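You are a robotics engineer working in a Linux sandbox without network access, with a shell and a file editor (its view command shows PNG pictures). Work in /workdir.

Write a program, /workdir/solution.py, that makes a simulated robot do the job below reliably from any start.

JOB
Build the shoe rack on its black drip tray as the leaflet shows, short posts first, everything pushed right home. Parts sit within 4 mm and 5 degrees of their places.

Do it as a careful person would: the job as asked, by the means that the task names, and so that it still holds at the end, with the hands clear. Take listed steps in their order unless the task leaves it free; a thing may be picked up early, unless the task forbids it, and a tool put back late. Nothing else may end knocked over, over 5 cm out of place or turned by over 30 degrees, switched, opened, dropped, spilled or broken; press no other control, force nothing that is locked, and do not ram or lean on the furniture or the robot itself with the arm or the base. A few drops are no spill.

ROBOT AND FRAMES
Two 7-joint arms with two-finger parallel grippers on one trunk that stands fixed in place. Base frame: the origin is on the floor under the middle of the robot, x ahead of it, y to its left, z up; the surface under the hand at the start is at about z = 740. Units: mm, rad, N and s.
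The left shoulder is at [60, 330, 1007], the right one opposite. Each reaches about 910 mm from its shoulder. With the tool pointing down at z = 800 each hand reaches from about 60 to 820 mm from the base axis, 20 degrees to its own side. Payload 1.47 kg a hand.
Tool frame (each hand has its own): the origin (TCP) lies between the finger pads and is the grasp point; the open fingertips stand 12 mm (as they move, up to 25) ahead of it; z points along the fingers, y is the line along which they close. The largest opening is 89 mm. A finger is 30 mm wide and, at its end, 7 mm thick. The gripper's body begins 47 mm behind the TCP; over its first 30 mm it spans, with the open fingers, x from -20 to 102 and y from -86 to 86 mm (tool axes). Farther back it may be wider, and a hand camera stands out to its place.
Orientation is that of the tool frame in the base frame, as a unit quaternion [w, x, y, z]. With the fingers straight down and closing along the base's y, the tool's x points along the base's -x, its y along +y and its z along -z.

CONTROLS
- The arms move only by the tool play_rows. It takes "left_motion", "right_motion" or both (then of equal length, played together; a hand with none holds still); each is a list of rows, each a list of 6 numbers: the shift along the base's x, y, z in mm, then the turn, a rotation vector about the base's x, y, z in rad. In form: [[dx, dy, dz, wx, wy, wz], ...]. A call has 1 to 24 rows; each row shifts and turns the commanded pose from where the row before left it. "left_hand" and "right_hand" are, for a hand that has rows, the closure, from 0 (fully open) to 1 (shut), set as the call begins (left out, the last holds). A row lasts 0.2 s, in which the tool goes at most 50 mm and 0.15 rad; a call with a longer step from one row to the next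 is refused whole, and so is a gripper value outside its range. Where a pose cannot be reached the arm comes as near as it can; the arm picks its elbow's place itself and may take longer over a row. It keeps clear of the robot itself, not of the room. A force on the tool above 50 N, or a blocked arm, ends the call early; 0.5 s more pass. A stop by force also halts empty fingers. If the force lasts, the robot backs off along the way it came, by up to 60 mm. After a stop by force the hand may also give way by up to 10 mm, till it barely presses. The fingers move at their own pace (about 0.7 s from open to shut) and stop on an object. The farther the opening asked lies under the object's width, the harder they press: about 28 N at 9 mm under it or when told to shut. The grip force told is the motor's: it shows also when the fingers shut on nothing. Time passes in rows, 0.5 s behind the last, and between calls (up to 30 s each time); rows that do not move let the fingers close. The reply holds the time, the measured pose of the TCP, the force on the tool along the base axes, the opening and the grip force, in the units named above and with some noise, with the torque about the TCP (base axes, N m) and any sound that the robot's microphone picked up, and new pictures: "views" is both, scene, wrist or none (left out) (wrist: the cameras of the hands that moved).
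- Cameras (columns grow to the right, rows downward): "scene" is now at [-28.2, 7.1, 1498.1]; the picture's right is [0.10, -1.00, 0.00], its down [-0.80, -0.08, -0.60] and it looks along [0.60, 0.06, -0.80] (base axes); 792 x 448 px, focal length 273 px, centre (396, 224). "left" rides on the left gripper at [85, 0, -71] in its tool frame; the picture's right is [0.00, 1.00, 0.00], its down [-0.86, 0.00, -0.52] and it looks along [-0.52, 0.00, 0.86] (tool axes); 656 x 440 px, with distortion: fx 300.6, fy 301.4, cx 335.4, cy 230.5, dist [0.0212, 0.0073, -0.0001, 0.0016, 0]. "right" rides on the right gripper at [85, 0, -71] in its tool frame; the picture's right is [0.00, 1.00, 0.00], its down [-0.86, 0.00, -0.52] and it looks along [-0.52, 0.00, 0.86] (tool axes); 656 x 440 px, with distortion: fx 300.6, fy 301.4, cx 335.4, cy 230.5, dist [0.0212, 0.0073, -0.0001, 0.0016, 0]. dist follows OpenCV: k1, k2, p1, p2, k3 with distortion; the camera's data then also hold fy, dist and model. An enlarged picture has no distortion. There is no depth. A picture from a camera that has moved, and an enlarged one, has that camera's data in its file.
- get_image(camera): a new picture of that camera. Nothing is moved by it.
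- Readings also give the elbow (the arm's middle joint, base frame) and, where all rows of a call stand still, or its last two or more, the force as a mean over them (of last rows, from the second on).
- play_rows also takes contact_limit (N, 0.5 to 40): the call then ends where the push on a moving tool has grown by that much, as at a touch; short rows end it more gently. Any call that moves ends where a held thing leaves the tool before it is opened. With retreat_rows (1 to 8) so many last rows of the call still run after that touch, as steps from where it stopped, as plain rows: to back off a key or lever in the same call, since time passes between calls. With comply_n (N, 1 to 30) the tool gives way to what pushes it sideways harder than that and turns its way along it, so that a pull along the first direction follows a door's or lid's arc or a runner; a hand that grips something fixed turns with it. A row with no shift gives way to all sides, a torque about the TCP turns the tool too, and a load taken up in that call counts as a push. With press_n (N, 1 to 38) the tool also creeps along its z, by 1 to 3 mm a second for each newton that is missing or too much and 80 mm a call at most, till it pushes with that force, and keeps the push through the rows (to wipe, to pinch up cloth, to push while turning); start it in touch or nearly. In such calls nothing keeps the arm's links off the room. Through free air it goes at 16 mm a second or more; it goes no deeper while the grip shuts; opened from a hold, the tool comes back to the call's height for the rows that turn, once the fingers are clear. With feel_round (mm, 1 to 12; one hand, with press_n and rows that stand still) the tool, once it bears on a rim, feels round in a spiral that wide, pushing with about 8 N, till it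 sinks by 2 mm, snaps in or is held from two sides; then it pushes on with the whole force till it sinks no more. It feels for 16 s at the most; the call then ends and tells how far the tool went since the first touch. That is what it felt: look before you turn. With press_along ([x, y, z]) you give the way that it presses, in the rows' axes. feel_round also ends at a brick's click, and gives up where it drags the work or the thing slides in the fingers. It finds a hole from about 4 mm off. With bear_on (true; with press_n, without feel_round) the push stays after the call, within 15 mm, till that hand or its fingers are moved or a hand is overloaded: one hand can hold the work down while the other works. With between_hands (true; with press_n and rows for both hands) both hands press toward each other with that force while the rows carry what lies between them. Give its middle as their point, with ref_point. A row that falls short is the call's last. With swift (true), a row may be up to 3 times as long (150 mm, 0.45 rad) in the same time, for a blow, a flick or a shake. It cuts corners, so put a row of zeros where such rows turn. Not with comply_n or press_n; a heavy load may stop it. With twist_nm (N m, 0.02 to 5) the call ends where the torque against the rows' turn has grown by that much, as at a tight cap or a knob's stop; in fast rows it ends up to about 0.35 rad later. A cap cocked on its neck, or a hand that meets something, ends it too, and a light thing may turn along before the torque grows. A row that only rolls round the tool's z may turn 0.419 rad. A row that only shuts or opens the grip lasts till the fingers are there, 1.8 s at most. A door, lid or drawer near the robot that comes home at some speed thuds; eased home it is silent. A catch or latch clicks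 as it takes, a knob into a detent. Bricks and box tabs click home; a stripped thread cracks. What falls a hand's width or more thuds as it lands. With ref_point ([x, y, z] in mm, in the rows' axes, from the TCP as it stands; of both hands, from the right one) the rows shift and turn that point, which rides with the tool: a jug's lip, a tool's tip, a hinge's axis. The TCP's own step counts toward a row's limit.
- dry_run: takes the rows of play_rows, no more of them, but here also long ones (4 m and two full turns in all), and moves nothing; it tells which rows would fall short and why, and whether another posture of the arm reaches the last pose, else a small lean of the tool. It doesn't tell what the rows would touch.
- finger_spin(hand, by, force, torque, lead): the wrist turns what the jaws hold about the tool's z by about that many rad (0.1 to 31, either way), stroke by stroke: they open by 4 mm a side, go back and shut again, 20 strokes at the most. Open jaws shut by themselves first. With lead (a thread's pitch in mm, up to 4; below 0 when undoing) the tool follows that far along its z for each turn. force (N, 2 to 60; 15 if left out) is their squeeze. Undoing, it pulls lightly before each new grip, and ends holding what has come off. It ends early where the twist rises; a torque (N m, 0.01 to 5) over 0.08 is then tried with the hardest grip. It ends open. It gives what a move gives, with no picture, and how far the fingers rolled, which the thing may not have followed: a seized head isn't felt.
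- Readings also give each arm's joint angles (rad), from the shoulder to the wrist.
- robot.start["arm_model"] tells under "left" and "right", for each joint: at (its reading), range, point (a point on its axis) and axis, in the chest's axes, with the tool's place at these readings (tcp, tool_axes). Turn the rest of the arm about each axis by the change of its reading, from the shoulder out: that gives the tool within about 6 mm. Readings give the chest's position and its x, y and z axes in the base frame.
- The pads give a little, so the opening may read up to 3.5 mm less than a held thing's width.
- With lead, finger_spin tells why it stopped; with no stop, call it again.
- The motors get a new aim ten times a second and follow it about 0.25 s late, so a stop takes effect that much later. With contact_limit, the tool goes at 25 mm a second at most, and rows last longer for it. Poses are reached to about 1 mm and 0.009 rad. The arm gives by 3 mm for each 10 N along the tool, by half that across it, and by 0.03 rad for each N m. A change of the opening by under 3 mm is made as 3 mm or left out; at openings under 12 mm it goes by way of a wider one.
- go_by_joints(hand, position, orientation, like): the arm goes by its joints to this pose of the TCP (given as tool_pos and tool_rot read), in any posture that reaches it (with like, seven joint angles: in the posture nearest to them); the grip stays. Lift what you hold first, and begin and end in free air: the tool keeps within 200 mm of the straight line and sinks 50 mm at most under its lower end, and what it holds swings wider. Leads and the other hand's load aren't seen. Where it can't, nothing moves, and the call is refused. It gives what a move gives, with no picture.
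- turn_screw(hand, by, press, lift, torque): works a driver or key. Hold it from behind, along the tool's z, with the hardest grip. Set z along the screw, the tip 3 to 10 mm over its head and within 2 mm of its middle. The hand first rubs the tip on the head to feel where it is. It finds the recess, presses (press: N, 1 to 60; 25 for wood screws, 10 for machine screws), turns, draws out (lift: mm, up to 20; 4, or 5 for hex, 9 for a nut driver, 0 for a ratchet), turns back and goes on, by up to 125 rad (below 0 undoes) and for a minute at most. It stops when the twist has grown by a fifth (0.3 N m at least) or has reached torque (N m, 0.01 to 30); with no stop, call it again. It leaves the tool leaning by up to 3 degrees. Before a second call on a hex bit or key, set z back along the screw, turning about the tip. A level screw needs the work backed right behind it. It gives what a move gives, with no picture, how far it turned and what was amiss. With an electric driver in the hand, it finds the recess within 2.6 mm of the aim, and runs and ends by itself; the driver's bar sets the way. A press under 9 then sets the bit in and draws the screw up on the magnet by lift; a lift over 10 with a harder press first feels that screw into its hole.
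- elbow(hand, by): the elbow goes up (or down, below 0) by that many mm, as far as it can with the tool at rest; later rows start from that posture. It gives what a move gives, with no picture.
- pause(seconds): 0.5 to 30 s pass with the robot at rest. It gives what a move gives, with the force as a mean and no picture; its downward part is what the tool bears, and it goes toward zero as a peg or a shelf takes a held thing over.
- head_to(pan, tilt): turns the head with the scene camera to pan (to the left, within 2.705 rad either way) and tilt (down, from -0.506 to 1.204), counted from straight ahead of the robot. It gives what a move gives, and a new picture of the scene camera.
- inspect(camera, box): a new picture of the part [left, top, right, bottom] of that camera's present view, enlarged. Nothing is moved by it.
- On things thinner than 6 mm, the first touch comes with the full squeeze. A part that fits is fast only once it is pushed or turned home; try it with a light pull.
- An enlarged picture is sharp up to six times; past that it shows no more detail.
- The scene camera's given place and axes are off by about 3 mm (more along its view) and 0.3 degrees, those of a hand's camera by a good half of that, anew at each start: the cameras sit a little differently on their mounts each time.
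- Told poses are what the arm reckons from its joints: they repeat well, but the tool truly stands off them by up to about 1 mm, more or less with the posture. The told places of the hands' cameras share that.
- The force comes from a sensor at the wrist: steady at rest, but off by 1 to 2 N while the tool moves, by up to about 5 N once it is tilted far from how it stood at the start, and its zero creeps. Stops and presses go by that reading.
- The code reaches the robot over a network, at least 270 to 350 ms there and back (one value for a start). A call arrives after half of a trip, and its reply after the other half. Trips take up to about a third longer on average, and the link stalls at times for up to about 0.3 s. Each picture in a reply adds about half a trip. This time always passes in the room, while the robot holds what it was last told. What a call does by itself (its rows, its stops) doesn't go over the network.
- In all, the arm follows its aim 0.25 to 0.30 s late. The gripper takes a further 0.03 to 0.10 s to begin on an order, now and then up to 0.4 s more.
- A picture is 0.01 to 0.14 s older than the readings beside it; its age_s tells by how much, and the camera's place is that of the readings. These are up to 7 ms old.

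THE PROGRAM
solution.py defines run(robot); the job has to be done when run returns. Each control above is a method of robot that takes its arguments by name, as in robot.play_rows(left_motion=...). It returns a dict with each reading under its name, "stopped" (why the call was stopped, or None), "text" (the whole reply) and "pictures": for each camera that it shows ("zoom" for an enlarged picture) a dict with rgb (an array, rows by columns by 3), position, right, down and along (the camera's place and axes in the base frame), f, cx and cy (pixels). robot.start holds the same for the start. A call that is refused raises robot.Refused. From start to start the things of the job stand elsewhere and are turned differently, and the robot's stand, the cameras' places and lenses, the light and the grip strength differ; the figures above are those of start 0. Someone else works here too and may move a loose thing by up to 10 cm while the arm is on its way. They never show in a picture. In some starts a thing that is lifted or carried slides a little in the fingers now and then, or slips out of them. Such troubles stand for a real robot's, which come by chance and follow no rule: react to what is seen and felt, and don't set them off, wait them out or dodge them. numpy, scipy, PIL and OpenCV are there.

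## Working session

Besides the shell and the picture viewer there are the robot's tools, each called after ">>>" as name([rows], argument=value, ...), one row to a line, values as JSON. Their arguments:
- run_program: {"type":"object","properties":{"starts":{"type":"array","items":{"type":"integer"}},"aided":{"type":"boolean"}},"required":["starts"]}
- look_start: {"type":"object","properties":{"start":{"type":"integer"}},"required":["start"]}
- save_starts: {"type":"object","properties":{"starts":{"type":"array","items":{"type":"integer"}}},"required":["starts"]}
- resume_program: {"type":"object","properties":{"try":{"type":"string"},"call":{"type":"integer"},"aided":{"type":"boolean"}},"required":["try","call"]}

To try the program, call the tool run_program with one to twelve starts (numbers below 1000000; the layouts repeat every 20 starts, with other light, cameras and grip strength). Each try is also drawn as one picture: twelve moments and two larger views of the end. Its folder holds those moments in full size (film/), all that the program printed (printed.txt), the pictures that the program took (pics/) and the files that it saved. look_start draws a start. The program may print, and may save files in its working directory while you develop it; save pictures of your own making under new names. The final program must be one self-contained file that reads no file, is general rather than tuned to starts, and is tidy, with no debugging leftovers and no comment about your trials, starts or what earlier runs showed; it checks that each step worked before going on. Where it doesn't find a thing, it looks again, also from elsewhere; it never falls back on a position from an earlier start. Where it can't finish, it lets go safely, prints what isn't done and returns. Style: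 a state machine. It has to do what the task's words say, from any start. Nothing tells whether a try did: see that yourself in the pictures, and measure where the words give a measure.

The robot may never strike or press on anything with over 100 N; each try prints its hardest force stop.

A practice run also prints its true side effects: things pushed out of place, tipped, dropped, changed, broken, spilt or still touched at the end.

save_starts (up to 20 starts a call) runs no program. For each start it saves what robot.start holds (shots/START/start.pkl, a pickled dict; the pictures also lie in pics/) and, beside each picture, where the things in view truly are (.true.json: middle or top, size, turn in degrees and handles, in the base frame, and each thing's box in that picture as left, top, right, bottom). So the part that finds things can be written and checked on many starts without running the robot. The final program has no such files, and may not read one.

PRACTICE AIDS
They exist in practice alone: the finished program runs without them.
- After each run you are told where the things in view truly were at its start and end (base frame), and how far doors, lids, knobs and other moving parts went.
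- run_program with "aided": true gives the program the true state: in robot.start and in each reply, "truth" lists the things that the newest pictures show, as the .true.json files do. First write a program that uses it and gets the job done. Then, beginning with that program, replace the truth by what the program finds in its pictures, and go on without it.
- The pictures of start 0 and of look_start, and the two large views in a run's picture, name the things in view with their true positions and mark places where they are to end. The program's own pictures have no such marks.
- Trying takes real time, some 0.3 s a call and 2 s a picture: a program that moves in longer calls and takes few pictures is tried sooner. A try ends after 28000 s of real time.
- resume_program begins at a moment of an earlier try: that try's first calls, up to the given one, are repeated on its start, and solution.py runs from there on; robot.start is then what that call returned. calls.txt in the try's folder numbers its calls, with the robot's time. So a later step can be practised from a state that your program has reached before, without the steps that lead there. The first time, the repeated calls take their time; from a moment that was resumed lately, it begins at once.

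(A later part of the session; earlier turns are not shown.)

```bash
cd /workdir && cat src/d_hand.py
```

```text
# ---------------------------------------------------------------------------------- hands

@functools.cache
def gripper_balls(opening):
    """The gripper with its camera, in the tool frame."""
    pad, tip = opening / 2, 24.5 - 12.5 * (max(opening - 20, 0) / 69) ** 2
    link = np.linspace((pad + 11, tip - 45), (min(pad + 44, 78), -50), 6)
    finger = np.array([*box_balls((-15, pad + 1, tip - 15), (15, pad + 7, tip - 1), 8),
                       *box_balls((-15, pad + 1, tip - 50), (15, pad + 13, tip - 15), 12),
                       *((x, y, z, 10) for x in (-8, 8) for y, z in (*link, (link[-1, 0], -66)))])
    return np.array([*finger, *finger * [1, -1, 1, 1],
                     *box_balls((-23, -52, -77), (23, 52, -48), 13),
                     *box_balls((-53, -20, -110), (-30, 20, -73), 13),
                     *box_balls((70, -16, -97), (108, 16, -58), 13),
                     *((0, y, z, 38) for y in (-20, 20) for z in (-95, -125)),
                     *((0, 0, z, 50) for z in (-160, -200, -240))])


class Linkage:
    """An arm's joints at some angles. The arm follows a row with the least turn of them."""

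    def __init__(self, start, name, angles):
        model = start["arm_model"][name]
        self.angles, self.axes = np.array(model["at"]), np.array(model["axis"])
        self.points = np.vstack([model["point"], model["tcp"]]) + start["chest position"]
        self.limits = np.array(model["range"]).T
        self.turn(angles - self.angles)

    @property
    def elbow(self):
        return self.points[3]

    def turn(self, turns):
        self.angles = self.angles + turns
        self.points, self.axes = self.points.copy(), self.axes.copy()
        for joint, angle in enumerate(turns):
            turn, pivot = cv2.Rodrigues(angle * self.axes[joint])[0], self.points[joint]
            self.points[joint:] = pivot + (self.points[joint:] - pivot) @ turn.T
            self.axes[joint:] = self.axes[joint:] @ turn.T

    def jacobian(self):
        return np.hstack([np.cross(self.axes, self.points[7] - self.points[:7]), self.axes]).T

    def swivelled(self, way):
        """Yields the arm with its elbow ever higher (way 1) or lower (-1) and the tool at rest."""
        arm = copy.copy(self)
        for _ in range(12):
            idle = np.linalg.svd(arm.jacobian())[2][-1]
            climb = idle[:2] @ np.cross(arm.axes[:2], arm.elbow - arm.points[1])[:, 2]
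            if abs(climb) < 6 + 4 * way:
                return
            arm.turn(0.16 * way * np.sign(climb) * idle)
            yield copy.copy(arm)

    def unease(self, rows, wall, solids):
        """How near the rows bring the arm to its limits, to lined-up joints and to the room."""
        arm, angles, forearm = copy.copy(self), [], []
        for row in rows:
            arm.turn(np.linalg.pinv(arm.jacobian()) @ row)
            angles.append(arm.angles)
            axis = arm.axes[4] * np.sign(arm.axes[4] @ (arm.elbow - arm.points[4]))
            forearm += [(*(arm.points[4] + step * axis), radius)
                        for step, radius in ((85, 55), (170, 65), (255, 80), (340, 80))]
        least, most, forearm = np.min(angles, 0), np.max(angles, 0), np.array(forearm)
        play = np.delete(np.minimum(least - self.limits[0], self.limits[1] - most), 3)
        excess = [*(1 - play / 0.4), 1 - least[1] / 0.6, 0.6 - least[5],
                  (forearm[:, 1].max() + 45 - wall) / 20, 2 - clearance(forearm, solids) / 20]
        return (np.maximum(excess, 0) ** 2).sum()


class Hand:
    """One arm with its gripper and wrist camera."""

    STRETCH, FOLD = 649, 185            # how far the wrist can be from the shoulder
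    TWIST = (-170, 115)                 # of the left hand from straight out; the right mirrors it
    REST = [-1.85, 1.0, 2.25, 1.9, -0.8, 1.9, 0.3]
    MARGIN = 18

    def __init__(self, robot, name, bystanders):
        self.robot, self.name, self.bystanders = robot, name, bystanders
        self.side = 1 if name == "left" else -1
        self.reading = dict(robot.start)
        self.shoulder = np.add(robot.start["chest position"], (60, 330 * self.side, 0))
        self.home = np.array([400, 480 * self.side, 1120, 0, 10, 0], float)
        self.wall = 690                 # y that no part of the arm is to pass
        self.missed = []                # places that the wrist failed to reach
        self.at_home = False
        self.load = None                # balls of the held part in the tool frame
        self.camera = Picture(robot.start["pictures"][name])
        self.mount = (self.camera.eye - self.pose[:3]) @ attitude(self.pose)
        self.view_axes = self.camera.axes @ attitude(self.pose)
        self.mount_error = None         # shift and rotation vector in the tool frame

    @property
    def pose(self):
        w, x, y, z = self.reading[f"{self.name}_tool_rot"]
        matrix = Rotation.from_quat([x, y, z, w]).as_matrix()
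        return self.unwound(pose_of(self.reading[f"{self.name}_tool_pos"], matrix))

    @property
    def opening(self):
        return self.reading[f"{self.name}_finger_gap"]

    # What the arm can reach, and the room that it takes.

    def azimuth(self, poses):
        offset = poses[..., :2] - self.shoulder[:2]
        return np.degrees(np.arctan2(offset[..., 1], offset[..., 0]))

    def twist(self, poses):
        middle = np.mean(self.TWIST)
        return middle + wrap(self.side * (poses[..., 3] - self.azimuth(poses)) - middle)

    def unwound(self, pose):
        """The same pose, with the heading that lies within the wrist's range."""
        return np.array([*pose[:3], self.azimuth(pose) + self.side * self.twist(pose), *pose[4:]])

    def wrist(self, poses):
        along = attitude(poses)[:, :, 2]
        flange = poses[:, :3] - 247 * along
        back = self.shoulder - flange
        return flange + 76 * unit(back - along * (back * along).sum(1, keepdims=True))

    def spare(self, poses):
        """How much farther out and how much farther in the wrist could go."""
        offset = self.wrist(poses) - self.shoulder
        from_base = np.hypot(np.hypot(offset[:, 0], offset[:, 1]), np.maximum(offset[:, 2], 0))
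        return self.STRETCH - np.linalg.norm(offset, axis=1), from_base - self.FOLD

    def strain(self, poses):
        """How awkward each pose is for the arm; infinite if out of reach."""
        (outward, inward), twist, wrist = self.spare(poses), self.twist(poses), self.wrist(poses)
        ahead = wrist[:, 0] - self.shoulder[0] - 70
        strain = sum(np.maximum(60 - room, 0) / 30 for room in (outward, inward + 10, ahead))
        strain += ((twist - np.mean(self.TWIST) / 2) / 120) ** 2
        strain += sum(3 * (np.linalg.norm(wrist - place, axis=1) < 50) for place in self.missed)
        rooms = (outward - 12, inward, ahead, twist - self.TWIST[0], self.TWIST[1] - twist)
        return np.where(np.min(rooms, 0) > 0, strain, np.inf)

    def tool_balls(self):
        balls = gripper_balls(round(self.opening))
        return balls if self.load is None else np.vstack([balls, self.load])

    def forearm(self, poses, length=180):
        """Balls for the wrist at each pose, and for the lowest that the forearm can lie."""
        wrist = self.wrist(poses)
        back = unit(self.shoulder - wrist)
        return np.stack([np.c_[wrist + step * back, np.full(len(poses), 68)]
                         for step in range(0, length + 1, 60)], 1)

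    def body(self, poses, balls):
        return np.hstack([carried(balls, poses), self.forearm(poses)])

    def overhang(self, body):
        """How far a body reaches past the wall at each of its poses."""
        return (body[..., 1] + body[..., 3]).max(-1) - self.wall

    # Moving.

    def call(self, control, **arguments):
        """Gives the robot an order, and makes sure that a held part is still held as it was."""
        opening = self.opening
        try:
            reply = getattr(self.robot, control)(**arguments)
        except self.robot.Refused as refusal:
            raise Trouble(f"{control} was refused: {refusal}") from refusal
        self.reading.update(reply)
        if self.load is not None and self.opening < 4:
            self.load = None
            raise Trouble("the part slipped out of the fingers")
        if self.load is not None and self.opening < opening - 5:
            self.load[:, :3] -= 20 * UP @ attitude(self.pose)
            raise Trouble("the part slipped down to the fingertips")
        return reply

    def play(self, rows, **options):
        """Plays rows; returns whether they ended early at a touch that was allowed for."""
        self.at_home = False
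        for first in range(0, len(rows), 24):
            motion = {f"{self.name}_motion": np.array(rows[first:first + 24], float).tolist()}
            stopped = self.call("play_rows", **motion, **options)["stopped"]
            if stopped and not options.keys() & {"contact_limit", "press_n"}:
                raise Trouble(f"the {self.name} arm was stopped: {stopped}")
            if stopped:
                return True
        return False

    def rows_through(self, path, pace=1.0):
        """Rows that lead through the poses, starting and ending gently."""
        path = np.vstack([self.pose, path])
        path[:, 3] = np.unwrap(path[:, 3], period=360)
        steps = np.abs(np.diff(path, axis=0)) / pace
        lengths = np.maximum(np.linalg.norm(steps[:, :3], axis=1) / 34, steps[:, 3:].sum(1) / 5.8)
        marks = np.r_[0, np.cumsum(lengths)]
        share = np.linspace(0, 1, int(marks[-1]) + 2)
        eased = (share - 0.4 * np.sin(2 * np.pi * share) / (2 * np.pi)) * marks[-1]
        poses = np.array([np.interp(eased, marks, column) for column in path.T]).T
        turns = attitude(poses[1:]) @ attitude(poses[:-1]).transpose(0, 2, 1)
        return np.hstack([np.diff(poses[:, :3], axis=0), Rotation.from_matrix(turns).as_rotvec()])

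    def glide(self, path):
        self.play(self.rows_through(path))

    def roll_to(self, roll):
        """Turns the level tool about its fingers."""
        turn = np.radians(roll - self.pose[5])
        count = int(abs(turn) / 0.3) + 1
        self.play([[0, 0, 0, *attitude(self.pose)[:, 2] * turn / count]] * count)

    def steer(self, path, onward, solids):
        """Glides along the path, in legs if need be, with the elbow set for it and the way on."""
        rows = self.rows_through([*path, *onward])
        arm = Linkage(self.robot.start, self.name, self.reading[f"{self.name}_joint angles"])
        options = [(arm.unease(rows, self.wall, solids), 0.0)]
        for way in (1, -1) if options[0][0] > 0.25 else ():
            options += [(other.unease(rows, self.wall, solids) + 0.04 * step,
                         other.elbow[2] - arm.elbow[2])
                        for step, other in enumerate(arm.swivelled(way), 2)]
        unease, by = min(options)
        if unease > 0.8 and len(rows) > 12 and len(path) > 4:
            self.steer(path[:len(path) // 2], [], solids)
            self.steer(path[len(path) // 2:], onward, solids)
        else:
            if abs(by) > 3:
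                self.call("elbow", hand=self.name, by=float(by))
            self.glide(path)

    def route(self, goal, solids, pull):
        """Poses that lead round the shoulder, drawn in by so much half way, and over everything."""
        start = self.pose
        path = np.linspace(start, goal, 16)
        angle = np.radians(np.linspace(*self.azimuth(path[[0, -1]]), len(path)))
        outward = np.c_[np.cos(angle), np.sin(angle)]
        radius = np.linspace(*np.hypot(*(path[[0, -1], :2] - self.shoulder[:2]).T), len(path))
        radius -= pull * np.sin(np.linspace(0, np.pi, len(path)))
        dodge = np.zeros((len(path), 2))
        for _ in range(3):
            path[:, :2] = self.shoulder[:2] + radius[:, None] * outward - dodge
            bodies = self.body(path, self.tool_balls())
            level = max(path[:, 2] + [lift_needed(body, solids, self.MARGIN) for body in bodies])
            path[:, 2] = np.maximum(np.linspace(start[2], goal[2], len(path)), level)
            far, near = self.spare(path[1:-1])
            radius[1:-1] += np.maximum(-near, 0) - np.maximum(12 - far, 0)
            dodge[1:-1, 1] += np.maximum(self.overhang(bodies[1:-1]), 0)
        return path

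    def travel(self, goal, solids):
        """Goes to the goal or to just above it, rather in front of a bystander than over it."""
        goal = self.unwound(goal)
        for pull in (0, 40, 80, 130, 200):
            path = self.route(goal, solids, pull)
            body = self.body(path[3:-3], self.tool_balls())
            if all(clearance(body, thing.solids()) > self.MARGIN + 8 for thing in self.bystanders):
                break
        if path[0, 2] > self.pose[2] + 3:
            self.glide(path[:1])
        self.steer(path[1:], [goal], solids)
        if np.linalg.norm(self.pose[:3] - path[-1, :3]) > 15:
            self.missed.extend(self.wrist(path[-1:]))
            raise Trouble(f"the {self.name} arm fell short of its goal")

    def line_up(self, goal, solids):
        """Comes to rest exactly above the goal."""
        self.travel(goal, solids)
        above = at_height(goal, self.pose[2])
        for _ in range(4):
            if np.linalg.norm(self.pose[:2] - goal[:2]) < 1.2:
                return
            self.glide([above])
        if np.linalg.norm(self.pose[:2] - goal[:2]) > 2:
            self.missed.extend(self.wrist(above[None]))
            raise Trouble(f"the {self.name} arm does not get above its goal")

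    def ease(self, goal, limit=2.5):
        """Goes slowly to the pose or till it touches; returns whether it touched."""
        return self.play(self.rows_through([goal], pace=0.3), contact_limit=limit)

    def lower(self, z, limit=2.5):
        return self.ease(at_height(self.pose, z), limit)

    def step_over(self, goal):
        """Takes the held part's weight off its seat, shifts it to the goal and lowers it there."""
        start = self.pose + 3 * RISE
        self.glide([start])
        self.glide([at_height(goal, start[2])])
        self.lower(goal[2] - 1)

    def press(self, force, circle=None, **options):
        """Pushes straight down, at will going round a small circle and back to its middle."""
        path = [] if circle is None else [yawed((circle, 0, 0), yaw) for yaw in range(0, 405, 45)]
        steps = np.diff([(0, 0, 0), *path, *[(0, 0, 0)] * 3], axis=0)
        self.play(np.hstack([steps, 0 * steps]), press_n=force, press_along=[0, 0, -1], **options)

    def open_to(self, opening):
        self.play([[0] * 6], **{f"{self.name}_hand": 1 - opening / FULL_OPENING})

    def take_over(self, other, part, width):
        """Closes on a part that the other hand holds; that one lets go."""
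        self.open_to(0)
        if abs(self.opening - width) > 3:
            self.open_to(60)
            raise Trouble(f"the {self.name} hand did not get hold of the {part.name}")
        self.load, other.load = part.load(self.pose), None
        other.open_to(60)

    def rise(self, solids):
        """Goes straight up till the hand is clear, and opens it wide if it is empty."""
        balls = self.tool_balls()
        if self.load is None:
            balls = np.vstack([balls, gripper_balls(FULL_OPENING)])
        lift = lift_needed(self.body(self.pose[None], balls), solids, self.MARGIN)
        if lift > 1:
            self.glide([self.pose + lift * RISE])
        if self.load is None and self.opening < FULL_OPENING - 5:
            self.open_to(FULL_OPENING)

    def go_home(self, solids=None):
        """Parks the arm in its usual posture, by way of rows when the solids are known."""
        if self.at_home:
            return
        if solids is not None:
            self.rise(solids)
            self.travel(self.home, solids)
        x, y, z, w = Rotation.from_matrix(attitude(self.home)).as_quat().tolist()
        self.call("go_by_joints", hand=self.name, position=self.home[:3].tolist(),
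                  orientation=[w, x, y, z], like=self.REST)
        self.at_home = True

    # Looking.

    def free_sights(self):
        """Directions in the tool frame in which the camera sees past the fingers and load."""
        grid = itertools.product(np.linspace(-0.72, 0.72, 25), np.linspace(-0.48, 0.48, 17), [1])
        sights = unit(np.array(list(grid)) @ self.view_axes)
        balls = self.tool_balls() - (*self.mount, 0)
        balls = balls[balls[:, :3] @ self.view_axes[2] > 35]
        apart = np.linalg.norm(sights[:, None] - unit(balls[:, :3]), axis=2)
        hidden = (balls[:, 3] + 3) / np.linalg.norm(balls[:, :3], axis=1)
        return sights[(apart > hidden + 0.12).all(1)]

    def viewpoint(self, point, work, solids, slant, leeway):
        """A pose with a free, steep view of the point; without leeway at the work's angles."""
        sights, distances = self.free_sights(), np.arange(135, 440, 25)
        choices = [work[3:]]
        if leeway:
            choices += itertools.product(work[3] + np.arange(-135, 181, 45), (15, 30), [0])
        options = []
        for angles in choices:
            turn = attitude([0, 0, 0, *angles])
            rays = -sights @ turn.T
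            costs = (4 * np.linalg.norm(rays[:, :2] / np.maximum(rays[:, 2:], 0.1) - slant, axis=1)
                     + 2 * np.linalg.norm(sights - self.view_axes[2], axis=1)
                     + np.abs(angles - work[3:]) @ [1 / 120, 1 / 50, 1 / 50])
            for index in np.argsort(costs)[:60]:
                options += [(costs[index] + distance / 150, *rays[index],
                             *(point + distance * rays[index] - turn @ self.mount), *angles)
                            for distance in distances]
        costs, rays, poses = np.split(np.array(options), [1, 4], axis=1)
        costs = costs[:, 0] + self.strain(poses) / 3
        for index in np.argsort(costs)[:np.isfinite(costs).sum()]:
            ray = np.c_[point + np.outer(np.arange(30, 200, 10), rays[index]), np.zeros(17)]
            if clearance(ray, solids) > 9:
                body = self.body(poses[[index]], self.tool_balls())
                if self.overhang(body) < 0 and clearance(body, solids) > self.MARGIN + 3:
                    return poses[index]
        raise Unseen(f"the {self.name} camera has no free view of {np.round(point)}")

    def corrected(self, data):
        picture = Picture(data)
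        if self.mount_error is not None:
            turn = attitude(self.pose)
            picture.eye += turn @ self.mount_error[:3]
            picture.axes = Rotation.from_rotvec(turn @ self.mount_error[3:]).apply(picture.axes)
        return picture

    def picture(self):
        return self.corrected(self.call("get_image", camera=self.name)["pictures"][self.name])

    def close_up(self, point, work, solids, slant=(0, 0), span=50, leeway=True):
        self.travel(self.viewpoint(point, work, solids, slant, leeway), solids)
        return self.zoom(point, span)

    def zoom(self, point, span):
        """An enlarged picture of the point's surroundings."""
        local = self.view_axes @ ((point - self.pose[:3]) @ attitude(self.pose) - self.mount)
        size = np.array(self.camera.rgb.shape[1::-1])
        half = size * np.clip(self.camera.focal[0] * span / local[2] / size[1], 0.09, 0.5)
        centre = self.camera.centre + self.camera.focal * local[:2] / local[2]
        centre = np.clip(centre, half, size - half)
        box = np.r_[centre - half, centre + half].round().astype(int).tolist()
        return self.corrected(self.call("inspect", camera=self.name, box=box)["pictures"]["zoom"])

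    def sight(self, mark, work, solids, slant=(0, 0), leeway=True):
        """Finds the mark, from a second side if need be; returns the camera's place and its own."""
        for aside, search in (((0, 0), 14), ((-0.1, -0.1 * self.side), 22)):
            picture = self.close_up(mark.point, work, solids, np.add(slant, aside), search + 32,
                                    leeway)
            point = picture.find(mark, search)
            if point is not None:
                return picture.eye, point
        raise Unseen(f"nothing is to be seen where expected at {np.round(mark.point)}")

    def locate(self, mark, work, solids, slants):
        """Where the mark is, and how high, by views from these slants."""
        sights = [self.sight(mark, work, solids, yawed((slant, 0, 0), mark.yaw)[:2])
                  for slant in slants]
        return crossing([(eye, unit(seen - eye)) for eye, seen in sights], mark.point[2])

    def calibrate(self, mark, solids):
        """Finds how the camera really sits on the hand, from views of one mark from many sides."""
        views = []
        for twist, tilt, slant in ((0, 30, 0), (70, 25, 0), (70, 8, 0.3), (0, 8, -0.3),
                                   (-70, 30, -0.3), (-70, 8, 0), (-140, 8, 0)):
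            work = np.array([*mark.point, self.azimuth(mark.point) + self.side * twist, tilt, 0])
            eye, point = self.sight(mark, work, solids, yawed((slant, 0, 0), work[3])[:2], False)
            views.append((attitude(self.pose), eye, point))
            mark = mark._replace(point=point)

        def misfit(guess):
            error, target = guess[:6], mark.point + guess[6:]
            misses = []
            for turn, eye, point in views:
                ray = unit(Rotation.from_rotvec(turn @ error[3:]).apply(point - eye))
                misses.append(np.cross(target - eye - turn @ error[:3], ray) / 0.15)
            return np.r_[np.ravel(misses), error / np.repeat([1.2, 0.002], 3), guess[8] / 0.7]

        fit = least_squares(misfit, np.zeros(9), x_scale="jac")
        if np.abs(fit.fun).max() > 10:
            raise Trouble(f"the {self.name} camera's views of the tray disagree")
        self.mount_error = fit.x[:6]
```

```bash
cd /workdir && cat src/a_geometry.py src/b_parts.py src/c_vision.py
```

```text
"""Builds the two-tier shoe rack on its drip tray, in the leaflet's order.

The wrist cameras map the table and are calibrated on the tray's sockets. A state machine then
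takes one part after another: plan, fetch, aim, seat, check. Units: mm, degrees, N.

A pose is the six numbers x, y, z, heading, tilt, roll. With no angles the fingers point down and
the camera is on the far side; tilt swings the fingers toward the heading, and roll turns the tool
about the heading. A solid is an upright prism over a rounded box: x, y, yaw, half length, half
width, corner radius, top.
"""
import contextlib
import copy
import enum
import functools
import itertools
from collections import Counter, namedtuple
from dataclasses import dataclass

import cv2
import numpy as np
from scipy.optimize import least_squares, linear_sum_assignment
from scipy.spatial.transform import Rotation

TABLE = 740.0
UP = np.array([0.0, 0.0, 1.0])
RISE = np.array([0.0, 0.0, 1.0, 0.0, 0.0, 0.0])
FINGERS_DOWN = np.diag([1.0, -1.0, -1.0])
FULL_OPENING = 89.0


class Trouble(Exception):
    """A step did not work out."""


class Unseen(Trouble):
    """A mark could not be seen where it was expected."""


# ---------------------------------------------------------------------------------- geometry

def unit(vectors):
    return vectors / np.linalg.norm(vectors, axis=-1, keepdims=True)


def wrap(angle):
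    return (angle + 180) % 360 - 180


def yawed(points, yaw):
    return Rotation.from_euler("z", yaw, degrees=True).apply(np.array(points, float))


def attitude(poses):
    """Rotation matrices of the tool for one pose or a list of poses."""
    angles = np.asarray(poses, float)[..., [3, 5, 4]] * [1, 1, -1]
    return Rotation.from_euler("ZXY", angles, degrees=True).as_matrix() @ FINGERS_DOWN


def pose_of(position, matrix):
    heading, roll, nod = Rotation.from_matrix(matrix @ FINGERS_DOWN).as_euler("ZXY", degrees=True)
    return np.array([*position, heading, -nod, roll])


def at_height(pose, z):
    return pose + (z - pose[2]) * RISE


def carried(balls, poses):
    """Where balls (x, y, z, radius in the tool frame) are at each of the poses."""
    centres = poses[:, None, :3] + balls[:, :3] @ attitude(poses).transpose(0, 2, 1)
    return np.dstack([centres, np.broadcast_to(balls[:, 3], centres.shape[:2])])


def box_balls(low, high, spacing):
    """Small balls that cover the faces of a box."""
    lines = [np.linspace(a, b, int(np.ceil((b - a) / spacing)) + 1) for a, b in zip(low, high)]
    return [(*point, spacing / 8) for point in itertools.product(*lines)
            if any(value in ends for value, ends in zip(point, zip(low, high)))]


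def beside(points, solids):
    """Horizontal distance of each point from each solid, below zero inside."""
    dx, dy = points[..., 0, None] - solids[:, 0], points[..., 1, None] - solids[:, 1]
    cos, sin = np.cos(np.radians(solids[:, 2])), np.sin(np.radians(solids[:, 2]))
    along = np.maximum(np.abs(dx * cos + dy * sin) - solids[:, 3], 0)
    across = np.maximum(np.abs(dy * cos - dx * sin) - solids[:, 4], 0)
    return np.hypot(along, across) - solids[:, 5]


def clearance(balls, solids):
    """The smallest gap between the balls and the solids."""
    aside = np.maximum(beside(balls, solids), 0)
    above = np.maximum(balls[..., 2, None] - solids[:, 6], 0)
    return (np.hypot(aside, above) - balls[..., 3, None]).min()


def lift_needed(balls, solids, margin):
    """How far the balls must rise to pass over the solids with this margin."""
    reach = balls[..., 3, None] + margin
    aside = np.maximum(beside(balls, solids), 0)
    lift = solids[:, 6] + np.sqrt(np.maximum(reach**2 - aside**2, 0)) - balls[..., 2, None]
    return lift.max(where=aside < reach, initial=-np.inf)


def crossing(rays, z):
    """The point nearest to the rays (origin, direction); at height z where they leave that open."""
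    pulls = [(np.eye(3) - np.outer(way, way), origin) for origin, way in rays]
    pulls.append((0.002 * np.outer(UP, UP), z * UP))
    return np.linalg.solve(sum(pull for pull, _ in pulls), sum(pull @ to for pull, to in pulls))


# ---------------------------------------------------------------------------------- parts

# Edges that a camera can pin down: points, the directions in which it gets brighter there, the
# colour channels that show them best, and the slant of view from which an edge hides its dark side.
Pattern = namedtuple("Pattern", "points brighter channels hiding_slant", defaults=[np.inf])
Mark = namedtuple("Mark", "point yaw pattern")
# How a part lies in the fingers, and a way to turn the hand round the part that leaves it so.
Hold = namedtuple("Hold", "flip tilt offset sag", defaults=[0])
Spin = namedtuple("Spin", "turn roll")


def arcs(*edges):
    """Concentric edges, each a radius, a height, +1 if brighter outside, else -1, and angles."""
    edges = np.array([yawed([(radius, 0, z), (sign, 0, 0)], angle)
                      for radius, z, sign, angles in edges for angle in angles])
    return Pattern(edges[:, 0], edges[:, 1], [2])


def tube_end():
    """The outline of a lying tube's black cap: against the steel, at its face and its sides."""
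    edges = [(-3.8, 8 * np.sin(a), 8 * np.cos(a), -1, 0) for a in np.linspace(-0.9, 0.9, 28)]
    edges += [(0.3, y, 0, 1, 0) for y in np.linspace(-5.5, 5.5, 16)]
    edges += [(x, side * y, 0, out, side * 0.9) for side in (-1, 1)
              for x, y, out in np.linspace((-3.2, 7.9, -0.1), (-0.8, 7.2, 0.6), 10)]
    edges = np.array(edges)
    return Pattern(edges[:, :3], unit(np.c_[edges[:, 3:], 0 * edges[:, 0]]), [0, 1, 2])


ROUND = np.arange(0, 360, 7.5)
RING = arcs((10.25, 0, 1, ROUND), (12.5, 0, -1, ROUND))
CAP = arcs((6.5, 0, -1, ROUND))._replace(hiding_slant=0.26)
HELD_CAP = arcs((6.5, 0, -1, ROUND[::3]), (7.9, -4, 1, range(-55, 56, 5)),
                (7.5, -1, 1, range(125, 236, 5)))._replace(channels=[0, 1, 2])
TUBE_END = tube_end()


class Thing:
    """Something that stands level at a place. Its shape and marks are in its own frame."""

    name = ""
    shape = ()          # x, y, half length, half width, corner radius, top
    own_marks = ()

    def __init__(self, middle, yaw=0.0):
        self.middle = np.array(middle, float)
        self.yaw = float(yaw)

    def at(self, points):
        return self.middle + yawed(points, self.yaw)

    def solids(self):
        return np.array([(*self.at((x, y, 0))[:2], self.yaw, *size, self.middle[2] + top)
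                         for x, y, *size, top in self.shape])

    def marks(self):
        return [Mark(self.at(m.point), self.yaw + m.yaw, m.pattern) for m in self.own_marks]

    def apart_from(self, other):
        return beside(other.middle, self.solids()).min() > 0

    def distance(self, other):
        """How far its marks lie from those of the other at the most."""
        return max(np.linalg.norm(a.point - b.point) for a, b in zip(self.marks(), other.marks()))

    def follow(self, expected, seen):
        """Shifts and turns this thing as the points have moved; returns the worst misfit."""
        old, new = (np.array(points)[:, :2] @ [1, 1j] for points in (expected, seen))
        turn = np.angle(np.vdot(old - old.mean(), new - new.mean())) if len(old) > 1 else 0.0
        moved = (np.append(old, self.middle[:2] @ [1, 1j]) - old.mean()) * np.exp(1j * turn)
        moved += new.mean()
        self.middle[:2] = moved[-1].real, moved[-1].imag
        self.yaw += np.degrees(turn)
        return np.abs(moved[:-1] - new).max()


class Tray(Thing):
    name = "tray"
    measured = False    # from close by
    corners = ((98, -160), (98, 160), (-98, -160), (-98, 160))
    shape = ((0, 0, 105, 167, 15, 14), *((x, y, 0, 0, 12.5, 28) for x, y in corners))
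    own_marks = tuple(Mark((x, y, 28), 0, RING) for x, y in corners)


class Holder(Thing):
    """The wooden bar in which the posts stand."""

    name = "post holder"
    shape = ((0, 0, 184, 21, 1, 28),)

    def posts(self, kind):
        """A post of this kind in each hole."""
        return [kind(self.at((44.5 * (hole - 3.5), 0, kind.half_height))) for hole in range(8)]


class Leaflet(Thing):
    """The card that leans back on its stand. Its place is the middle of its lower edge."""

    name = "leaflet"
    shape = tuple((95 + x / 2, 0, 95 - x / 2, 208, 1, 2 * x + 32) for x in range(0, 135, 15))


class Spool(Thing):
    name = "spool of thread"
    shape = ((0, 0, 0, 0, 30, 110),)


class Part(Thing):
    """A thing that the fingers take across its own y."""

    width = 16          # between the pads
    opening = 28        # of the fingers as they come and go
    half_height = 0     # from its middle to its underside
    push = 14           # that sends it home
    proud = 5.5         # if the hand stays this much too high, the part has not gone in
    slants = (-0.2, 0.2)    # of the views that show whether it is home
    tip_height = 0      # of the lowest corner of the fingertips over its middle
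    grip_line = 0       # own y of the middle between the pads
    holds = ()
    spins = (Spin(0, 0),)
    balls = ()

    def stance(self, hold, spin):
        """The pose of the tool that has this part in this hold."""
        pose = np.array([0, 0, 0, self.yaw + hold.flip + spin.turn, hold.tilt, spin.roll], float)
        tilt = np.radians(hold.tilt)
        depth = self.tip_height + hold.sag + 16.5 * np.cos(tilt) + 16 * abs(np.sin(tilt))
        grip = attitude(pose * [0, 0, 0, 1, 0, 1]) @ [hold.offset, 0, -depth]
        pose[:3] = self.at((0, self.grip_line, 0)) + grip - 8 * attitude(pose)[:, 2]
        return pose

    def load(self, pose):
        """Its balls in the frame of the tool that holds it at this pose."""
        balls = np.array(self.balls, float)
        balls[:, :3] = (self.at(balls[:, :3]) - pose[:3]) @ attitude(pose)
        return balls


class Post(Part):
    proud = 11
    holds = tuple(Hold(0, tilt, 0) for tilt in (0, 12, 22, 32, 42))
    spins = tuple(Spin(turn, 0) for turn in range(0, 360, 15))


class ShortPost(Post):
    name = "short post"
    half_height, tip_height = 35, -1
    shape = ((0, 0, 0, 0, 8, 35),)
    own_marks = (Mark((0, 0, 35), 0, CAP),)
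    balls = tuple((0, 0, z, 8) for z in np.linspace(-27, 27, 7))


class LongPost(Post):
    name = "long post"
    half_height, tip_height = 75, 28
    shape = ((0, 0, 0, 0, 8, 75),)
    own_marks = (Mark((0, 0, 75), 0, CAP),)
    balls = tuple((0, 0, z, 8) for z in np.linspace(-67, 67, 15))


class Rail(Part):
    """Its cradles face its own y. The fingers take it across the web and one cradle."""

    name = "side rail"
    width, opening, half_height, tip_height, grip_line = 26, 33, 22, -12, 9
    shape = ((0, 0, 88, 3, 1, 14), *((x, 0, 0, 0, 12.5, 22) for x in (-98, 98)),
             *((x, 12, 10.5, 9, 1, 14) for x in (-60, 0, 60)))
    own_marks = tuple(Mark((x, 0, 22), 0, RING) for x in (-98, 98))
    holds = tuple(Hold(flip, tilt, offset) for flip in (0, 180) for tilt in (-12, 0, 12, 25, 37)
                  for offset in (0, -60, 60) if tilt < 30 or offset >= 0)
    balls = (*((x, 0, z, 13) for x in (-98, 98) for z in (-10, 10)),
             *((x, 6, 0, 17) for x in range(-75, 76, 15)))


class FallenRail(Part):
    """A rail on its face or on its back. The fingers take it across the edges of its web."""

    name = "fallen side rail"
    width, opening, half_height, tip_height = 27, 42, 17, -14.5
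    shape = ((0, 0, 87, 13, 1, 17), *((x, 0, 11, 21, 1, 17) for x in (-98, 98)))
    holds = tuple(Hold(0, tilt, 0) for tilt in (0, 12, 25))
    spins = (Spin(0, 0), Spin(180, 0))
    balls = tuple((x, y, 0, 18) for x in range(-98, 99, 14) for y in (-8, 8))


class Sleeve(Part):
    """The end of a rail, by which the top tier can be drawn upright."""

    name = "sleeve"
    width, opening, half_height, tip_height = 25, 42, 22, -2
    shape = ((0, 0, 0, 0, 12.5, 22),)
    own_marks = (Mark((0, 0, 22), 0, RING),)
    holds = Post.holds
    spins = tuple(Spin(turn, roll) for turn in (0, 180) for roll in (0, -12, 12))


class Tube(Part):
    name = "shelf tube"
    opening, half_height, push, slants, tip_height = 34, 8, 5, (0,), -9
    shape = ((0, 0, 154, 7, 1, 8),)
    own_marks = (Mark((-155, 0, 0), 180, TUBE_END), Mark((155, 0, 0), 0, TUBE_END))
    holds = tuple(Hold(0, tilt, offset) for tilt in (0, 12, 25, 37) for offset in (0, -40))
    spins = tuple(Spin(turn, roll) for turn in (0, 180) for roll in (0, -12, 12, -24, 24, -36, 36))
    balls = tuple((x, 0, 0, 8) for x in np.linspace(-147, 147, 31))

    def swung(self, pose, shift, lift, dip):
        """Where the tool goes to shift this tube along itself, lift it and dip its front end."""
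        turn = Rotation.from_rotvec(yawed((0, dip, 0), self.yaw), degrees=True).as_matrix()
        position = self.at((shift, 0, lift)) + turn @ (pose[:3] - self.middle)
        return pose_of(position, turn @ attitude(pose))


class Slot(namedtuple("Slot", "label kind place yaw seats sways")):
    """A part's place in the tray's frame, and the marks of what carries it there.

    The joints have play, so seats that stand on the long posts may sway off their places.
    """

    def part(self, tray):
        return self.kind(tray.at(self.place), tray.yaw + self.yaw)

    def marks(self, tray):
        return [Mark(tray.at(m.point), 0, m.pattern) for m in self.seats]

    def entry(self, tray, seen):
        """Where the part has to go in, given where its seats are seen (None if not), and how much
        too close together they stand along it."""
        part, places = self.part(tray), np.array([mark.point for mark in self.marks(tray)])
        drifts = np.array([seen[k ^ 1] - places[k ^ 1] if point is None else point - places[k]
                           for k, point in enumerate(seen)])
        if self.kind is Tube:
            far = 0.5 + self.place[0] / 196
            places, drifts = ((1 - far) * both[::2] + far * both[1::2] for both in (places, drifts))
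        part.follow(places, places + drifts)
        return part, yawed(drifts[0] - drifts[-1], -part.yaw)[0]


def all_slots():
    """The slots in the order of the leaflet's steps; within a step the far ones come first."""
    for tier, post, foot, rim in (("lower", ShortPost, 4, 28), ("upper", LongPost, 78, 98)):
        top, sways = foot + 2 * post.half_height, post is LongPost
        for x, y in Tray.corners:
            label = f"{'far' if x > 0 else 'near'} {'left' if y > 0 else 'right'} {post.name}"
            socket = Mark((x, y, rim), 0, RING)
            yield Slot(label, post, (x, y, foot + post.half_height), 0, [socket], False)
        for side, y, yaw in (("right", -160, 0), ("left", 160, 180)):
            caps = [Mark((x, y, top), 0, CAP) for x in (-98, 98)]
            yield Slot(f"{tier} {side} rail", Rail, (0, y, top + 2), yaw, caps, sways)
        sleeves = [Mark((x, y, top + 24), 0, RING) for y in (-160, 160) for x in (-98, 98)]
        for row, x in (("far", 60), ("middle", 0), ("near", -60)):
            yield Slot(f"{tier} {row} tube", Tube, (x, 0, top + 6), 90, sleeves, sways)


# ---------------------------------------------------------------------------------- vision

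class Picture:
    def __init__(self, data):
        self.rgb = data["rgb"].astype(np.float32)
        self.eye = np.array(data["position"], float)
        self.axes = np.array([data["right"], data["down"], data["along"]], float)
        self.focal = np.array([data["f"], data.get("fy", data["f"])])
        self.centre = np.array([data["cx"], data["cy"]])
        self.distortion = np.zeros(5) if data.get("dist") is None else data["dist"]

    def pixels(self, points):
        local = (points - self.eye) @ self.axes.T
        depth = np.maximum(local[..., 2], 1)
        x, y = np.clip(local[..., 0] / depth, -2, 2), np.clip(local[..., 1] / depth, -2, 2)
        k1, k2, p1, p2, k3 = self.distortion
        r2 = x * x + y * y
        gain = 1 + r2 * (k1 + r2 * (k2 + r2 * k3))
        bent = np.stack([x * gain + 2 * p1 * x * y + p2 * (r2 + 2 * x * x),
                         y * gain + 2 * p2 * x * y + p1 * (r2 + 2 * y * y)], -1)
        return (self.centre - 0.5 + self.focal * bent).astype(np.float32)

    def sample(self, image, points):
        """What an image of this picture's size shows at a grid of points; NaN outside it."""
        return cv2.remap(image, self.pixels(points), None, cv2.INTER_LINEAR, borderValue=np.nan)

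    def votes(self, mark, search, step):
        """How well the mark's edges agree with the picture at each shift in its level plane."""
        line = np.arange(-search - 24, search + 24 + step / 2, step)
        grid = mark.point + np.stack(np.meshgrid(line, line, 0), -1)[:, :, 0]
        flat = self.sample(self.rgb[..., mark.pattern.channels].max(-1), grid)
        slope_y, slope_x = np.nan_to_num(np.gradient(
            np.log(cv2.GaussianBlur(flat, (0, 0), 0.3 / step) + 20), step))
        sight = (mark.point - self.eye) / (mark.point[2] - self.eye[2])
        points, brighter = (yawed(vectors, mark.yaw) for vectors in mark.pattern[:2])
        points = (points - np.outer(points[:, 2], sight)) / step + len(line) // 2
        shown = brighter @ sight < mark.pattern.hiding_slant
        half = round(search / step)
        votes = np.zeros((2 * half + 1, 2 * half + 1), np.float32)
        for point, (x, y, _) in zip(points[shown], brighter[shown]):
            slope = sum(share * cv2.getRectSubPix(image, votes.shape, point[:2])
                        for share, image in ((x, slope_x), (y, slope_y)))
            votes += slope / (np.abs(slope) + 0.15) / shown.sum()
        return votes

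    def find(self, mark, search, step=0.2):
        """Where the mark lies in its level plane; None if nowhere."""
        votes, half = self.votes(mark, search, step), round(search / step)
        if votes.max() < 0.5:
            return None
        _, blobs = cv2.connectedComponents((votes > 0.8 * votes.max()).astype(np.uint8))
        weights = (votes - 0.8 * votes.max()) * (blobs == blobs.flat[votes.argmax()])
        row, column = (np.indices(votes.shape) * weights).sum((1, 2)) / weights.sum()
        return mark.point + step * np.array([column - half, row - half, 0])

    def cradle_walls(self, rail, step=0.25):
        """How clearly all four edges of the middle cradle's walls show, as they do from above."""
        grid = np.stack(np.meshgrid(np.arange(-20, 20, step), np.arange(-22, 22, step), 14), -1)
        flat = self.sample(self.rgb, rail.at(grid.reshape(-1, 3)).reshape(*grid.shape[:2], 3))
        streaks = cv2.blur(np.log(np.nan_to_num(flat) + 20), (3, round(12 / step)))
        edges = cv2.dilate(np.abs(np.gradient(streaks, step, axis=1)).max(-1), np.ones((1, 5)))
        starts = np.round(np.array([0, 3.4, 19.4, 22.8]) / step).astype(int)
        return np.min([edges[:, start:start - starts[-1] - 1] for start in starts], 0).max()


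class Survey:
    """Maps of the table from several pictures: a place is filled if no picture sees through it."""

    CELL = 2.0
    GRID = np.stack(np.meshgrid(np.arange(160, 1000, CELL), np.arange(-750, 900, CELL), 0,
                                indexing="ij"), -1)[:, :, 0].astype(np.float32)
    FINGER_ROW = 270

    def __init__(self, pictures):
        self.views = [(picture, self.channels(picture)) for picture in pictures]
        bare = cv2.medianBlur((self.hull("grey", TABLE + 4) < 0.3).astype(np.uint8), 5)
        self.free = self.CELL * cv2.distanceTransform(bare, cv2.DIST_L2, 3)
        inner = (self.free > 15).astype(np.uint8)
        if not inner.any():
            raise Trouble("the table is not to be seen")
        self.table = cv2.fillConvexPoly(inner, cv2.convexHull(cv2.findNonZero(inner)), 1) > 0
        self.left_edge = self.GRID[self.table][:, 1].max() + 15

    def channels(self, picture):
        """How far each pixel is from the table's yellow, and how black, blue or wooden."""
        rgb = cv2.GaussianBlur(picture.rgb, (0, 0), 0.7)
        rgb[self.FINGER_ROW:] = np.nan
        red, green, blue = np.moveaxis(rgb, -1, 0)
        total = red + green + blue + 30
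        yellow = ((red + green) / 2 - blue) / total
        table = yellow > 0.8 * np.nanpercentile(yellow, 93)
        grey = np.clip(1 - yellow / max(np.median(yellow[table]), 0.15), 0, 1)
        dark = np.clip(2 - 2 * red / np.median(red[table]), 0, 1)
        blueness = np.clip(5 * (blue - red) / total, 0, 1)
        channels = {"grey": grey, "blue": blueness, "black": grey * dark * (1 - blueness**2),
                    "wood": np.clip(1.5 - 4 * np.abs(grey - 0.45), 0, 1) * (1 - dark)}
        return {name: image.astype(np.float32) for name, image in channels.items()}

    def layers(self, channel, z):
        return np.array([picture.sample(channels[channel], self.GRID + z * UP)
                         for picture, channels in self.views])

    def hull(self, channel, z):
        return np.nan_to_num(np.fmin.reduce(self.layers(channel, z)), nan=1.0)

    def mean(self, channel, z):
        layers = self.layers(channel, z)
        return np.nansum(layers, 0) / np.maximum(np.isfinite(layers).sum(0, np.float32), 1)

    def narrow(self, plan, width):
        """Keeps what is narrower than this on a map."""
        disc = cv2.getStructuringElement(cv2.MORPH_ELLIPSE, (round(width / self.CELL) | 1,) * 2)
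        return cv2.morphologyEx(plan, cv2.MORPH_TOPHAT, disc)

    def room(self, points):
        """How far the bare table reaches round all of these points."""
        cells = np.round((points[:, :2] - self.GRID[0, 0, :2]) / self.CELL).astype(int)
        return self.free[tuple(np.clip(cells, 0, np.array(self.free.shape) - 1).T)].min()

    def match(self, kind, z, plan, yaws, least):
        """Yields things of this kind whose outline stands out on the map, the clearest first."""
        span = max(abs(x) + length + width + radius
                   for x, _, length, width, radius, _ in kind.shape) + 14
        line = np.arange(-(span // self.CELL), span // self.CELL + 1) * self.CELL
        patch = np.stack(np.meshgrid(line, line, indexing="ij"), -1)
        best, best_yaw = np.zeros_like(plan), np.zeros_like(plan)
        for yaw in yaws:
            gap = beside(patch, kind((0, 0, 0), yaw).solids()).min(-1)
            inside, around = (gap < -0.5) * 1.0, ((gap > 2) & (gap < 12)) * 1.0
            kernel = inside / inside.sum() - around / around.sum()
            score = cv2.filter2D(plan, -1, kernel, borderType=cv2.BORDER_REPLICATE)
            best_yaw[score > best] = yaw
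            best = np.maximum(best, score)
        while best.max() > least:
            cell = np.unravel_index(best.argmax(), best.shape)
            thing = kind(self.GRID[cell] + z * UP, best_yaw[cell])
            best[beside(self.GRID, thing.solids()).min(-1) < 18] = 0
            yield thing

    def tray(self):
        plan = self.mean("black", TABLE + 10)
        return next(self.match(Tray, TABLE, plan, np.arange(-90, 90, 2), 0.4), None)

    def holder(self):
        plan = self.narrow(self.mean("wood", TABLE + 28), 80)
        return next(self.match(Holder, TABLE, plan, np.arange(-90, 90, 2), 0.3), None)

    def bystanders(self, tray):
        """The things on the table that are only in the way."""
        black = self.hull("black", TABLE + 4) * self.table
        pale = np.where(self.table, self.hull("grey", TABLE + 4) * (black < 0.5), 0.8)
        cards = self.match(Leaflet, TABLE, pale, np.arange(-30, 31, 2), 0.3)
        cards = (card for card in cards if card.middle[0] > tray.middle[0])
        spools = self.match(Spool, TABLE, self.narrow(black, 90), [0], 0.4)
        return [*itertools.islice(cards, 1), *filter(tray.apart_from, spools)]

    def rails(self, kind):
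        z = TABLE + kind.half_height
        plan = self.narrow(self.hull("grey", z), 60) * (self.mean("blue", z) > 0.3) * self.table
        return self.match(kind, z, plan, np.arange(0, 360, 3), 0.48)

    def tubes(self):
        blue = cv2.dilate(self.hull("blue", TABLE + 22), np.ones((7, 7))) > 0.3
        grey = np.ma.median(np.ma.masked_invalid(self.layers("grey", TABLE + 20)), 0).filled(1)
        plan = self.narrow(grey, 60) * ~blue * self.table
        return self.match(Tube, TABLE + 20, plan, np.arange(-90, 90, 1.5), 0.38)
```

```bash
cd /workdir && cat sdat.py | head -60; cat src/z_dev.py | head -120; cat tr.py
```

```text
# survey data sets: groups of 10 full wrist pictures from run folders, with the truth of tubes
import glob,json,pickle,re,os
import hooks; exec(hooks.source(hooks.ALL[:3]))
def pic(f):
    d=json.load(open(f[:-4]+'.json')); d['rgb']=cv2.imread(f)[:,:,::-1]; return Picture(d)
def surveys(run):
    F=sorted((f for f in glob.glob(f'runs/{run}/pics/*.png') if int(os.path.basename(f).split('_')[0])>0),key=lambda f:int(os.path.basename(f).split('_')[0]))
    T=pickle.load(open(f'runs/{run}/trace.pkl','rb')); P=[t for t in T if t['control'] in('inspect','get_image')]; S=[]; last=-99
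    for t,f in zip(P,F):
        if t['control']=='get_image':
            if t['state']!='survey': continue
            if not S or len(S[-1][1])==10 or t['n']>last+6: S.append((t['n'],[]))
            S[-1][1].append(f); last=t['n']
    return [s for s in S if len(s[1])==10]
def looks(run):
    """(file, point, found, score, state, label) of every close look"""
    F=sorted((f for f in glob.glob(f'runs/{run}/pics/*.png') if int(os.path.basename(f).split('_')[0])>0),key=lambda f:int(os.path.basename(f).split('_')[0]))
    T=pickle.load(open(f'runs/{run}/trace.pkl','rb')); P=[t for t in T if t['control'] in('inspect','get_image')]
    file={t['n']:(f,t) for t,f in zip(P,F)}; out=[]; label=None; yaw=None
    for l in open(f'runs/{run}/log.txt'):
        m=re.match(r'  move (.*?) (left|right) Hold.*?\) \[.*?\] (-?\d+) ',l)
        if m: label=m.group(1)
        m=re.match(r'    #(\d+) (sight|not found) (\[.*?\]).* score ([\d.]+)',l)
        if m and int(m.group(1)) in file:
            f,t=file[int(m.group(1))]; out.append(dict(file=f,point=np.array(eval(m.group(3))),found=m.group(2)=='sight',score=float(m.group(4)),state=t['state'],label=label,truth=t['truth'],run=run))
    return out
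def tube_looks(runs):
    D=[]
    for r in runs:
        L=looks(r); tubes=[]
        for t in pickle.load(open(f'runs/{r}/trace.pkl','rb')):
            tubes=[x for x in t['truth'] or [] if 'tube' in x['name'] and x['centre'][2]<770]
            if tubes: break
        t=max(tubes,key=lambda t:t['centre'][1]); c=np.array(t['centre'],float)
        for e in L:
            if e['point'][2]==760:
                a=yawed(e['point']-c,-t['yaw']); e['yaw']=t['yaw']+(180 if a[0]<0 else 0); e['along']=abs(a[0]); D.append(e)
    return D


# ======================================================================= dev logging
import pickle, traceback, time
LOG = open("log.txt", "w")
def log(*a):
    print(*a, file=LOG, flush=True)
TRUTH = {}
CLOCK = [0.0]
def r1(v): return np.round(np.array(v, float), 1).tolist()
_call = Hand.call
def call(self, control, **a):
    try: r = _call(self, control, **a)
    except Trouble as e:
        if "refused" not in str(e): NCALL[0] += 1
        raise
    CLOCK[0] = r.get("clock", CLOCK[0])
    for t in r.get("truth", None) or []:
        TRUTH[t["name"]] = t
    TRUTH["_last"] = r.get("truth", None) or []
    NCALL[0] += 1
    NPIC[0] += len(r.get("pictures") or {})
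    TRACE.append(dict(n=NCALL[0], control=control, hand=self.name, clock=CLOCK[0], pose=self.pose, gap=self.opening, load=self.load is not None, state=STATE[0], truth=r.get("truth"),
                      joints=self.reading[self.name + "_joint angles"], elbow=self.reading[self.name + "_elbow"], force=r.get(self.name + "_force"), grip=r.get(self.name + "_gripper_force")))
    odd = [l for l in r.get("text", "").split("\n") if l and not l.startswith(("left_", "right_", "clock", "chest", "head", "stopped in")) and "joints allow" not in l]
    if odd and control not in ("inspect", "get_image"): log(f"    #{NCALL[0]} TEXT", *[l[:200] for l in odd], self.reading[self.name + "_joint angles"])
    if control == "elbow": log(f"    #{NCALL[0]} elbow {a['by']:.0f}: {TRACE[-2]['elbow']} -> {TRACE[-1]['elbow']} moved {r1(TRACE[-1]['pose'] - TRACE[-2]['pose'])} {CLOCK[0] - TRACE[-2]['clock']:.1f}s")
    if r.get("stopped") or {"contact_limit", "press_n"} & a.keys():
        opts = {k: v for k, v in a.items() if "motion" not in k and k != "press_along"}
        log(f"    #{NCALL[0]} {control} {opts} -> z {self.pose[2]:.1f} xy {r1(self.pose[:2])} F {r.get(self.name+'_force')} T {r.get(self.name+'_torque')} gap {self.opening} stop={r.get('stopped')}", f"rows {len(a.get(self.name + '_motion', []))}")
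    return r
NCALL = [0]; NPIC = [0]; TRACE = []; STATE = ['']
Hand.call = call
_sight = Hand.sight
def sight(self, mark, work, solids, *a, **k):
    eye, point = _sight(self, mark, work, solids, *a, **k)
    d = eye - point
    log(f"    #{NCALL[0]} sight {r1(point)} off {r1((point - mark.point)[:2])} slant {np.round(d[:2] / d[2], 2).tolist()} h {d[2]:.0f} score {SCORE[0]:.2f} tilt {self.pose[4]:.0f} pic {NPIC[0]}")
    return eye, point
Hand.sight = sight
SCORE = [0]
_find = Picture.find
def find(self, mark, search, **k):
    p = _find(self, mark, search, **k)
    SCORE[0] = self.score
    if p is None: log(f"    #{NCALL[0]} not found {r1(mark.point)} score {self.score:.2f}")
    return p
Picture.find = find
def near_truth(thing):
    c = [t for t in TRUTH.get("_last", []) if thing.name.split()[-1] in t["name"]]
    if not c: return None
    t = min(c, key=lambda t: np.linalg.norm(np.array(t["centre"]) - thing.middle))
    return t["name"], r1(np.array(t["centre"]) - thing.middle), t.get("yaw"), {k: v for k, v in t.items() if k in ("tilt", "lean")}
import io, zlib, base64
ROBOT = [None]
SNAPS = {}
def freeze(o, memo):
    if o is ROBOT[0]: return ("robot",)
    if id(o) in memo: return ("ref", memo[id(o)])
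    if isinstance(o, type): return ("cls", o.__name__)
    if o is RING or o is CAP or o is TUBE_END: return ("cls", "RING" if o is RING else "CAP" if o is CAP else "TUBE_END")
    if isinstance(o, tuple) and hasattr(o, "_fields"): return ("nt", type(o).__name__, [freeze(x, memo) for x in o])
    if isinstance(o, (list, tuple)): return (type(o).__name__, [freeze(x, memo) for x in o])
    if isinstance(o, dict): return (type(o).__name__ if type(o) is Counter else "dict", [(freeze(k, memo), freeze(v, memo)) for k, v in o.items() if k not in ("pictures", "truth", "arm_model")])
    if type(o).__module__ == Thing.__module__ and hasattr(o, "__dict__") and not isinstance(o, enum.Enum):
        memo[id(o)] = n = len(memo)
        d = {k: v for k, v in vars(o).items() if k not in ("views", "fit")}
        if isinstance(o, Picture): d["rgb"] = o.rgb[:, :, :0]
        if isinstance(o, Survey): d["free"] = np.minimum(o.free, 60).astype(np.uint8) // 4 * 4
        return ("obj", n, type(o).__name__, {k: freeze(v, memo) for k, v in d.items()})
    return ("raw", o)
def thaw(f, memo):
    k = f[0]
    if k == "robot": return ROBOT[0]
    if k == "ref": return memo[f[1]]
    if k == "cls": return globals()[f[1]]
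    if k == "nt": return globals()[f[1]](*[thaw(x, memo) for x in f[2]])
    if k in ("list", "tuple"): return {"list": list, "tuple": tuple}[k](thaw(x, memo) for x in f[1])
    if k in ("dict", "Counter"): return {"dict": dict, "Counter": Counter}[k]({thaw(a, memo): thaw(b, memo) for a, b in f[1]})
    if k == "obj":
        memo[f[1]] = o = object.__new__(globals()[f[2]])
        for a, b in f[3].items(): setattr(o, a, thaw(b, memo))
        return o
    return f[1]
def snapshot(B, name):
    SNAPS[NCALL[0], name] = base64.b64encode(zlib.compress(pickle.dumps(freeze(B, {})))).decode()
    if name in ("plan", "survey", "finish", "straighten"): dump()
def dump():
    pickle.dump(TRACE, open("trace.pkl", "wb")); pickle.dump(SNAPS, open("snaps.pkl", "wb"))
def wrap_state(name):
    f = getattr(Builder, name)
    def g(self):
        log(f"[{CLOCK[0]:.0f}s #{NCALL[0]}] {name}")
        STATE[0] = name
        snapshot(self, name)
        try:
            s = f(self)
        except Trouble as e:
            log("  TROUBLE", e)
            raise
        m = self.move
        if name == "survey":
            log("  tray", r1(self.tray.middle), self.tray.yaw, "holder", r1(self.holder.middle), self.holder.yaw, "edge", self.map.left_edge)
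            for p in self.loose + self.bystanders:
                if not isinstance(p, Post): log("  ", p.name, r1(p.middle), p.yaw, round(float(p.score), 2))
        if name == "calibrate":
            for h in self.hands:
                if hasattr(h, "fit"): log("  cal", h.name, np.round(h.fit.x * [1, 1, 1, 1e3, 1e3, 1e3, 1, 1, 1], 2).tolist(), "max", np.abs(h.fit.fun).max().round(1))
        if name == "count_posts":
            log("  posts", [(p.name, r1(p.middle[:2])) for p in self.loose if isinstance(p, Post)])
        if name == "plan" and m is not None and s is State.FETCH:
            log("  move", m.slot and m.slot.label, m.hand.name, m.hold, r1(m.part.middle), round(m.part.yaw), m.take, "->", r1(m.goal.middle), m.put, round(m.cost, 1))
        if name == "fetch":
            log("  part was", r1(m.part.middle), round(m.part.yaw, 1), "gap", m.hand.opening, *(["SAG", m.hold.sag] if m.hold.sag else []))
        if name == "aim":
            log("  tray", r1(self.tray.middle), round(self.tray.yaw, 2), "goal", r1(m.goal.middle))
        if name == "check":
            log("  truth", near_truth(m.goal))
        return s
    setattr(Builder, name, g)
# tr.py RUN a b [name] : per-call pose, grip and the truth of the nearest such thing
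import sys,pickle,numpy as np
T=pickle.load(open(f'runs/{sys.argv[1]}/trace.pkl','rb')); a,b=int(sys.argv[2]),int(sys.argv[3]); name=sys.argv[4] if len(sys.argv)>4 else 'rail'
for t in T:
    if a<=t['n']<=b:
        L=[x for x in t['truth'] or [] if name in x['name']]
        x=min(L,key=lambda x:np.linalg.norm(np.array(x['centre'])-t['pose'][:3])) if L else None
        print(t['n'],t['state'][:5],t['control'][:5],'%.1f'%t['clock'],np.round(t['pose'],1).tolist(),'gap',t['gap'],'g',t['grip'],'F',t['force'],x and (x['centre'],x.get('yaw'),x.get('tilt')))
```

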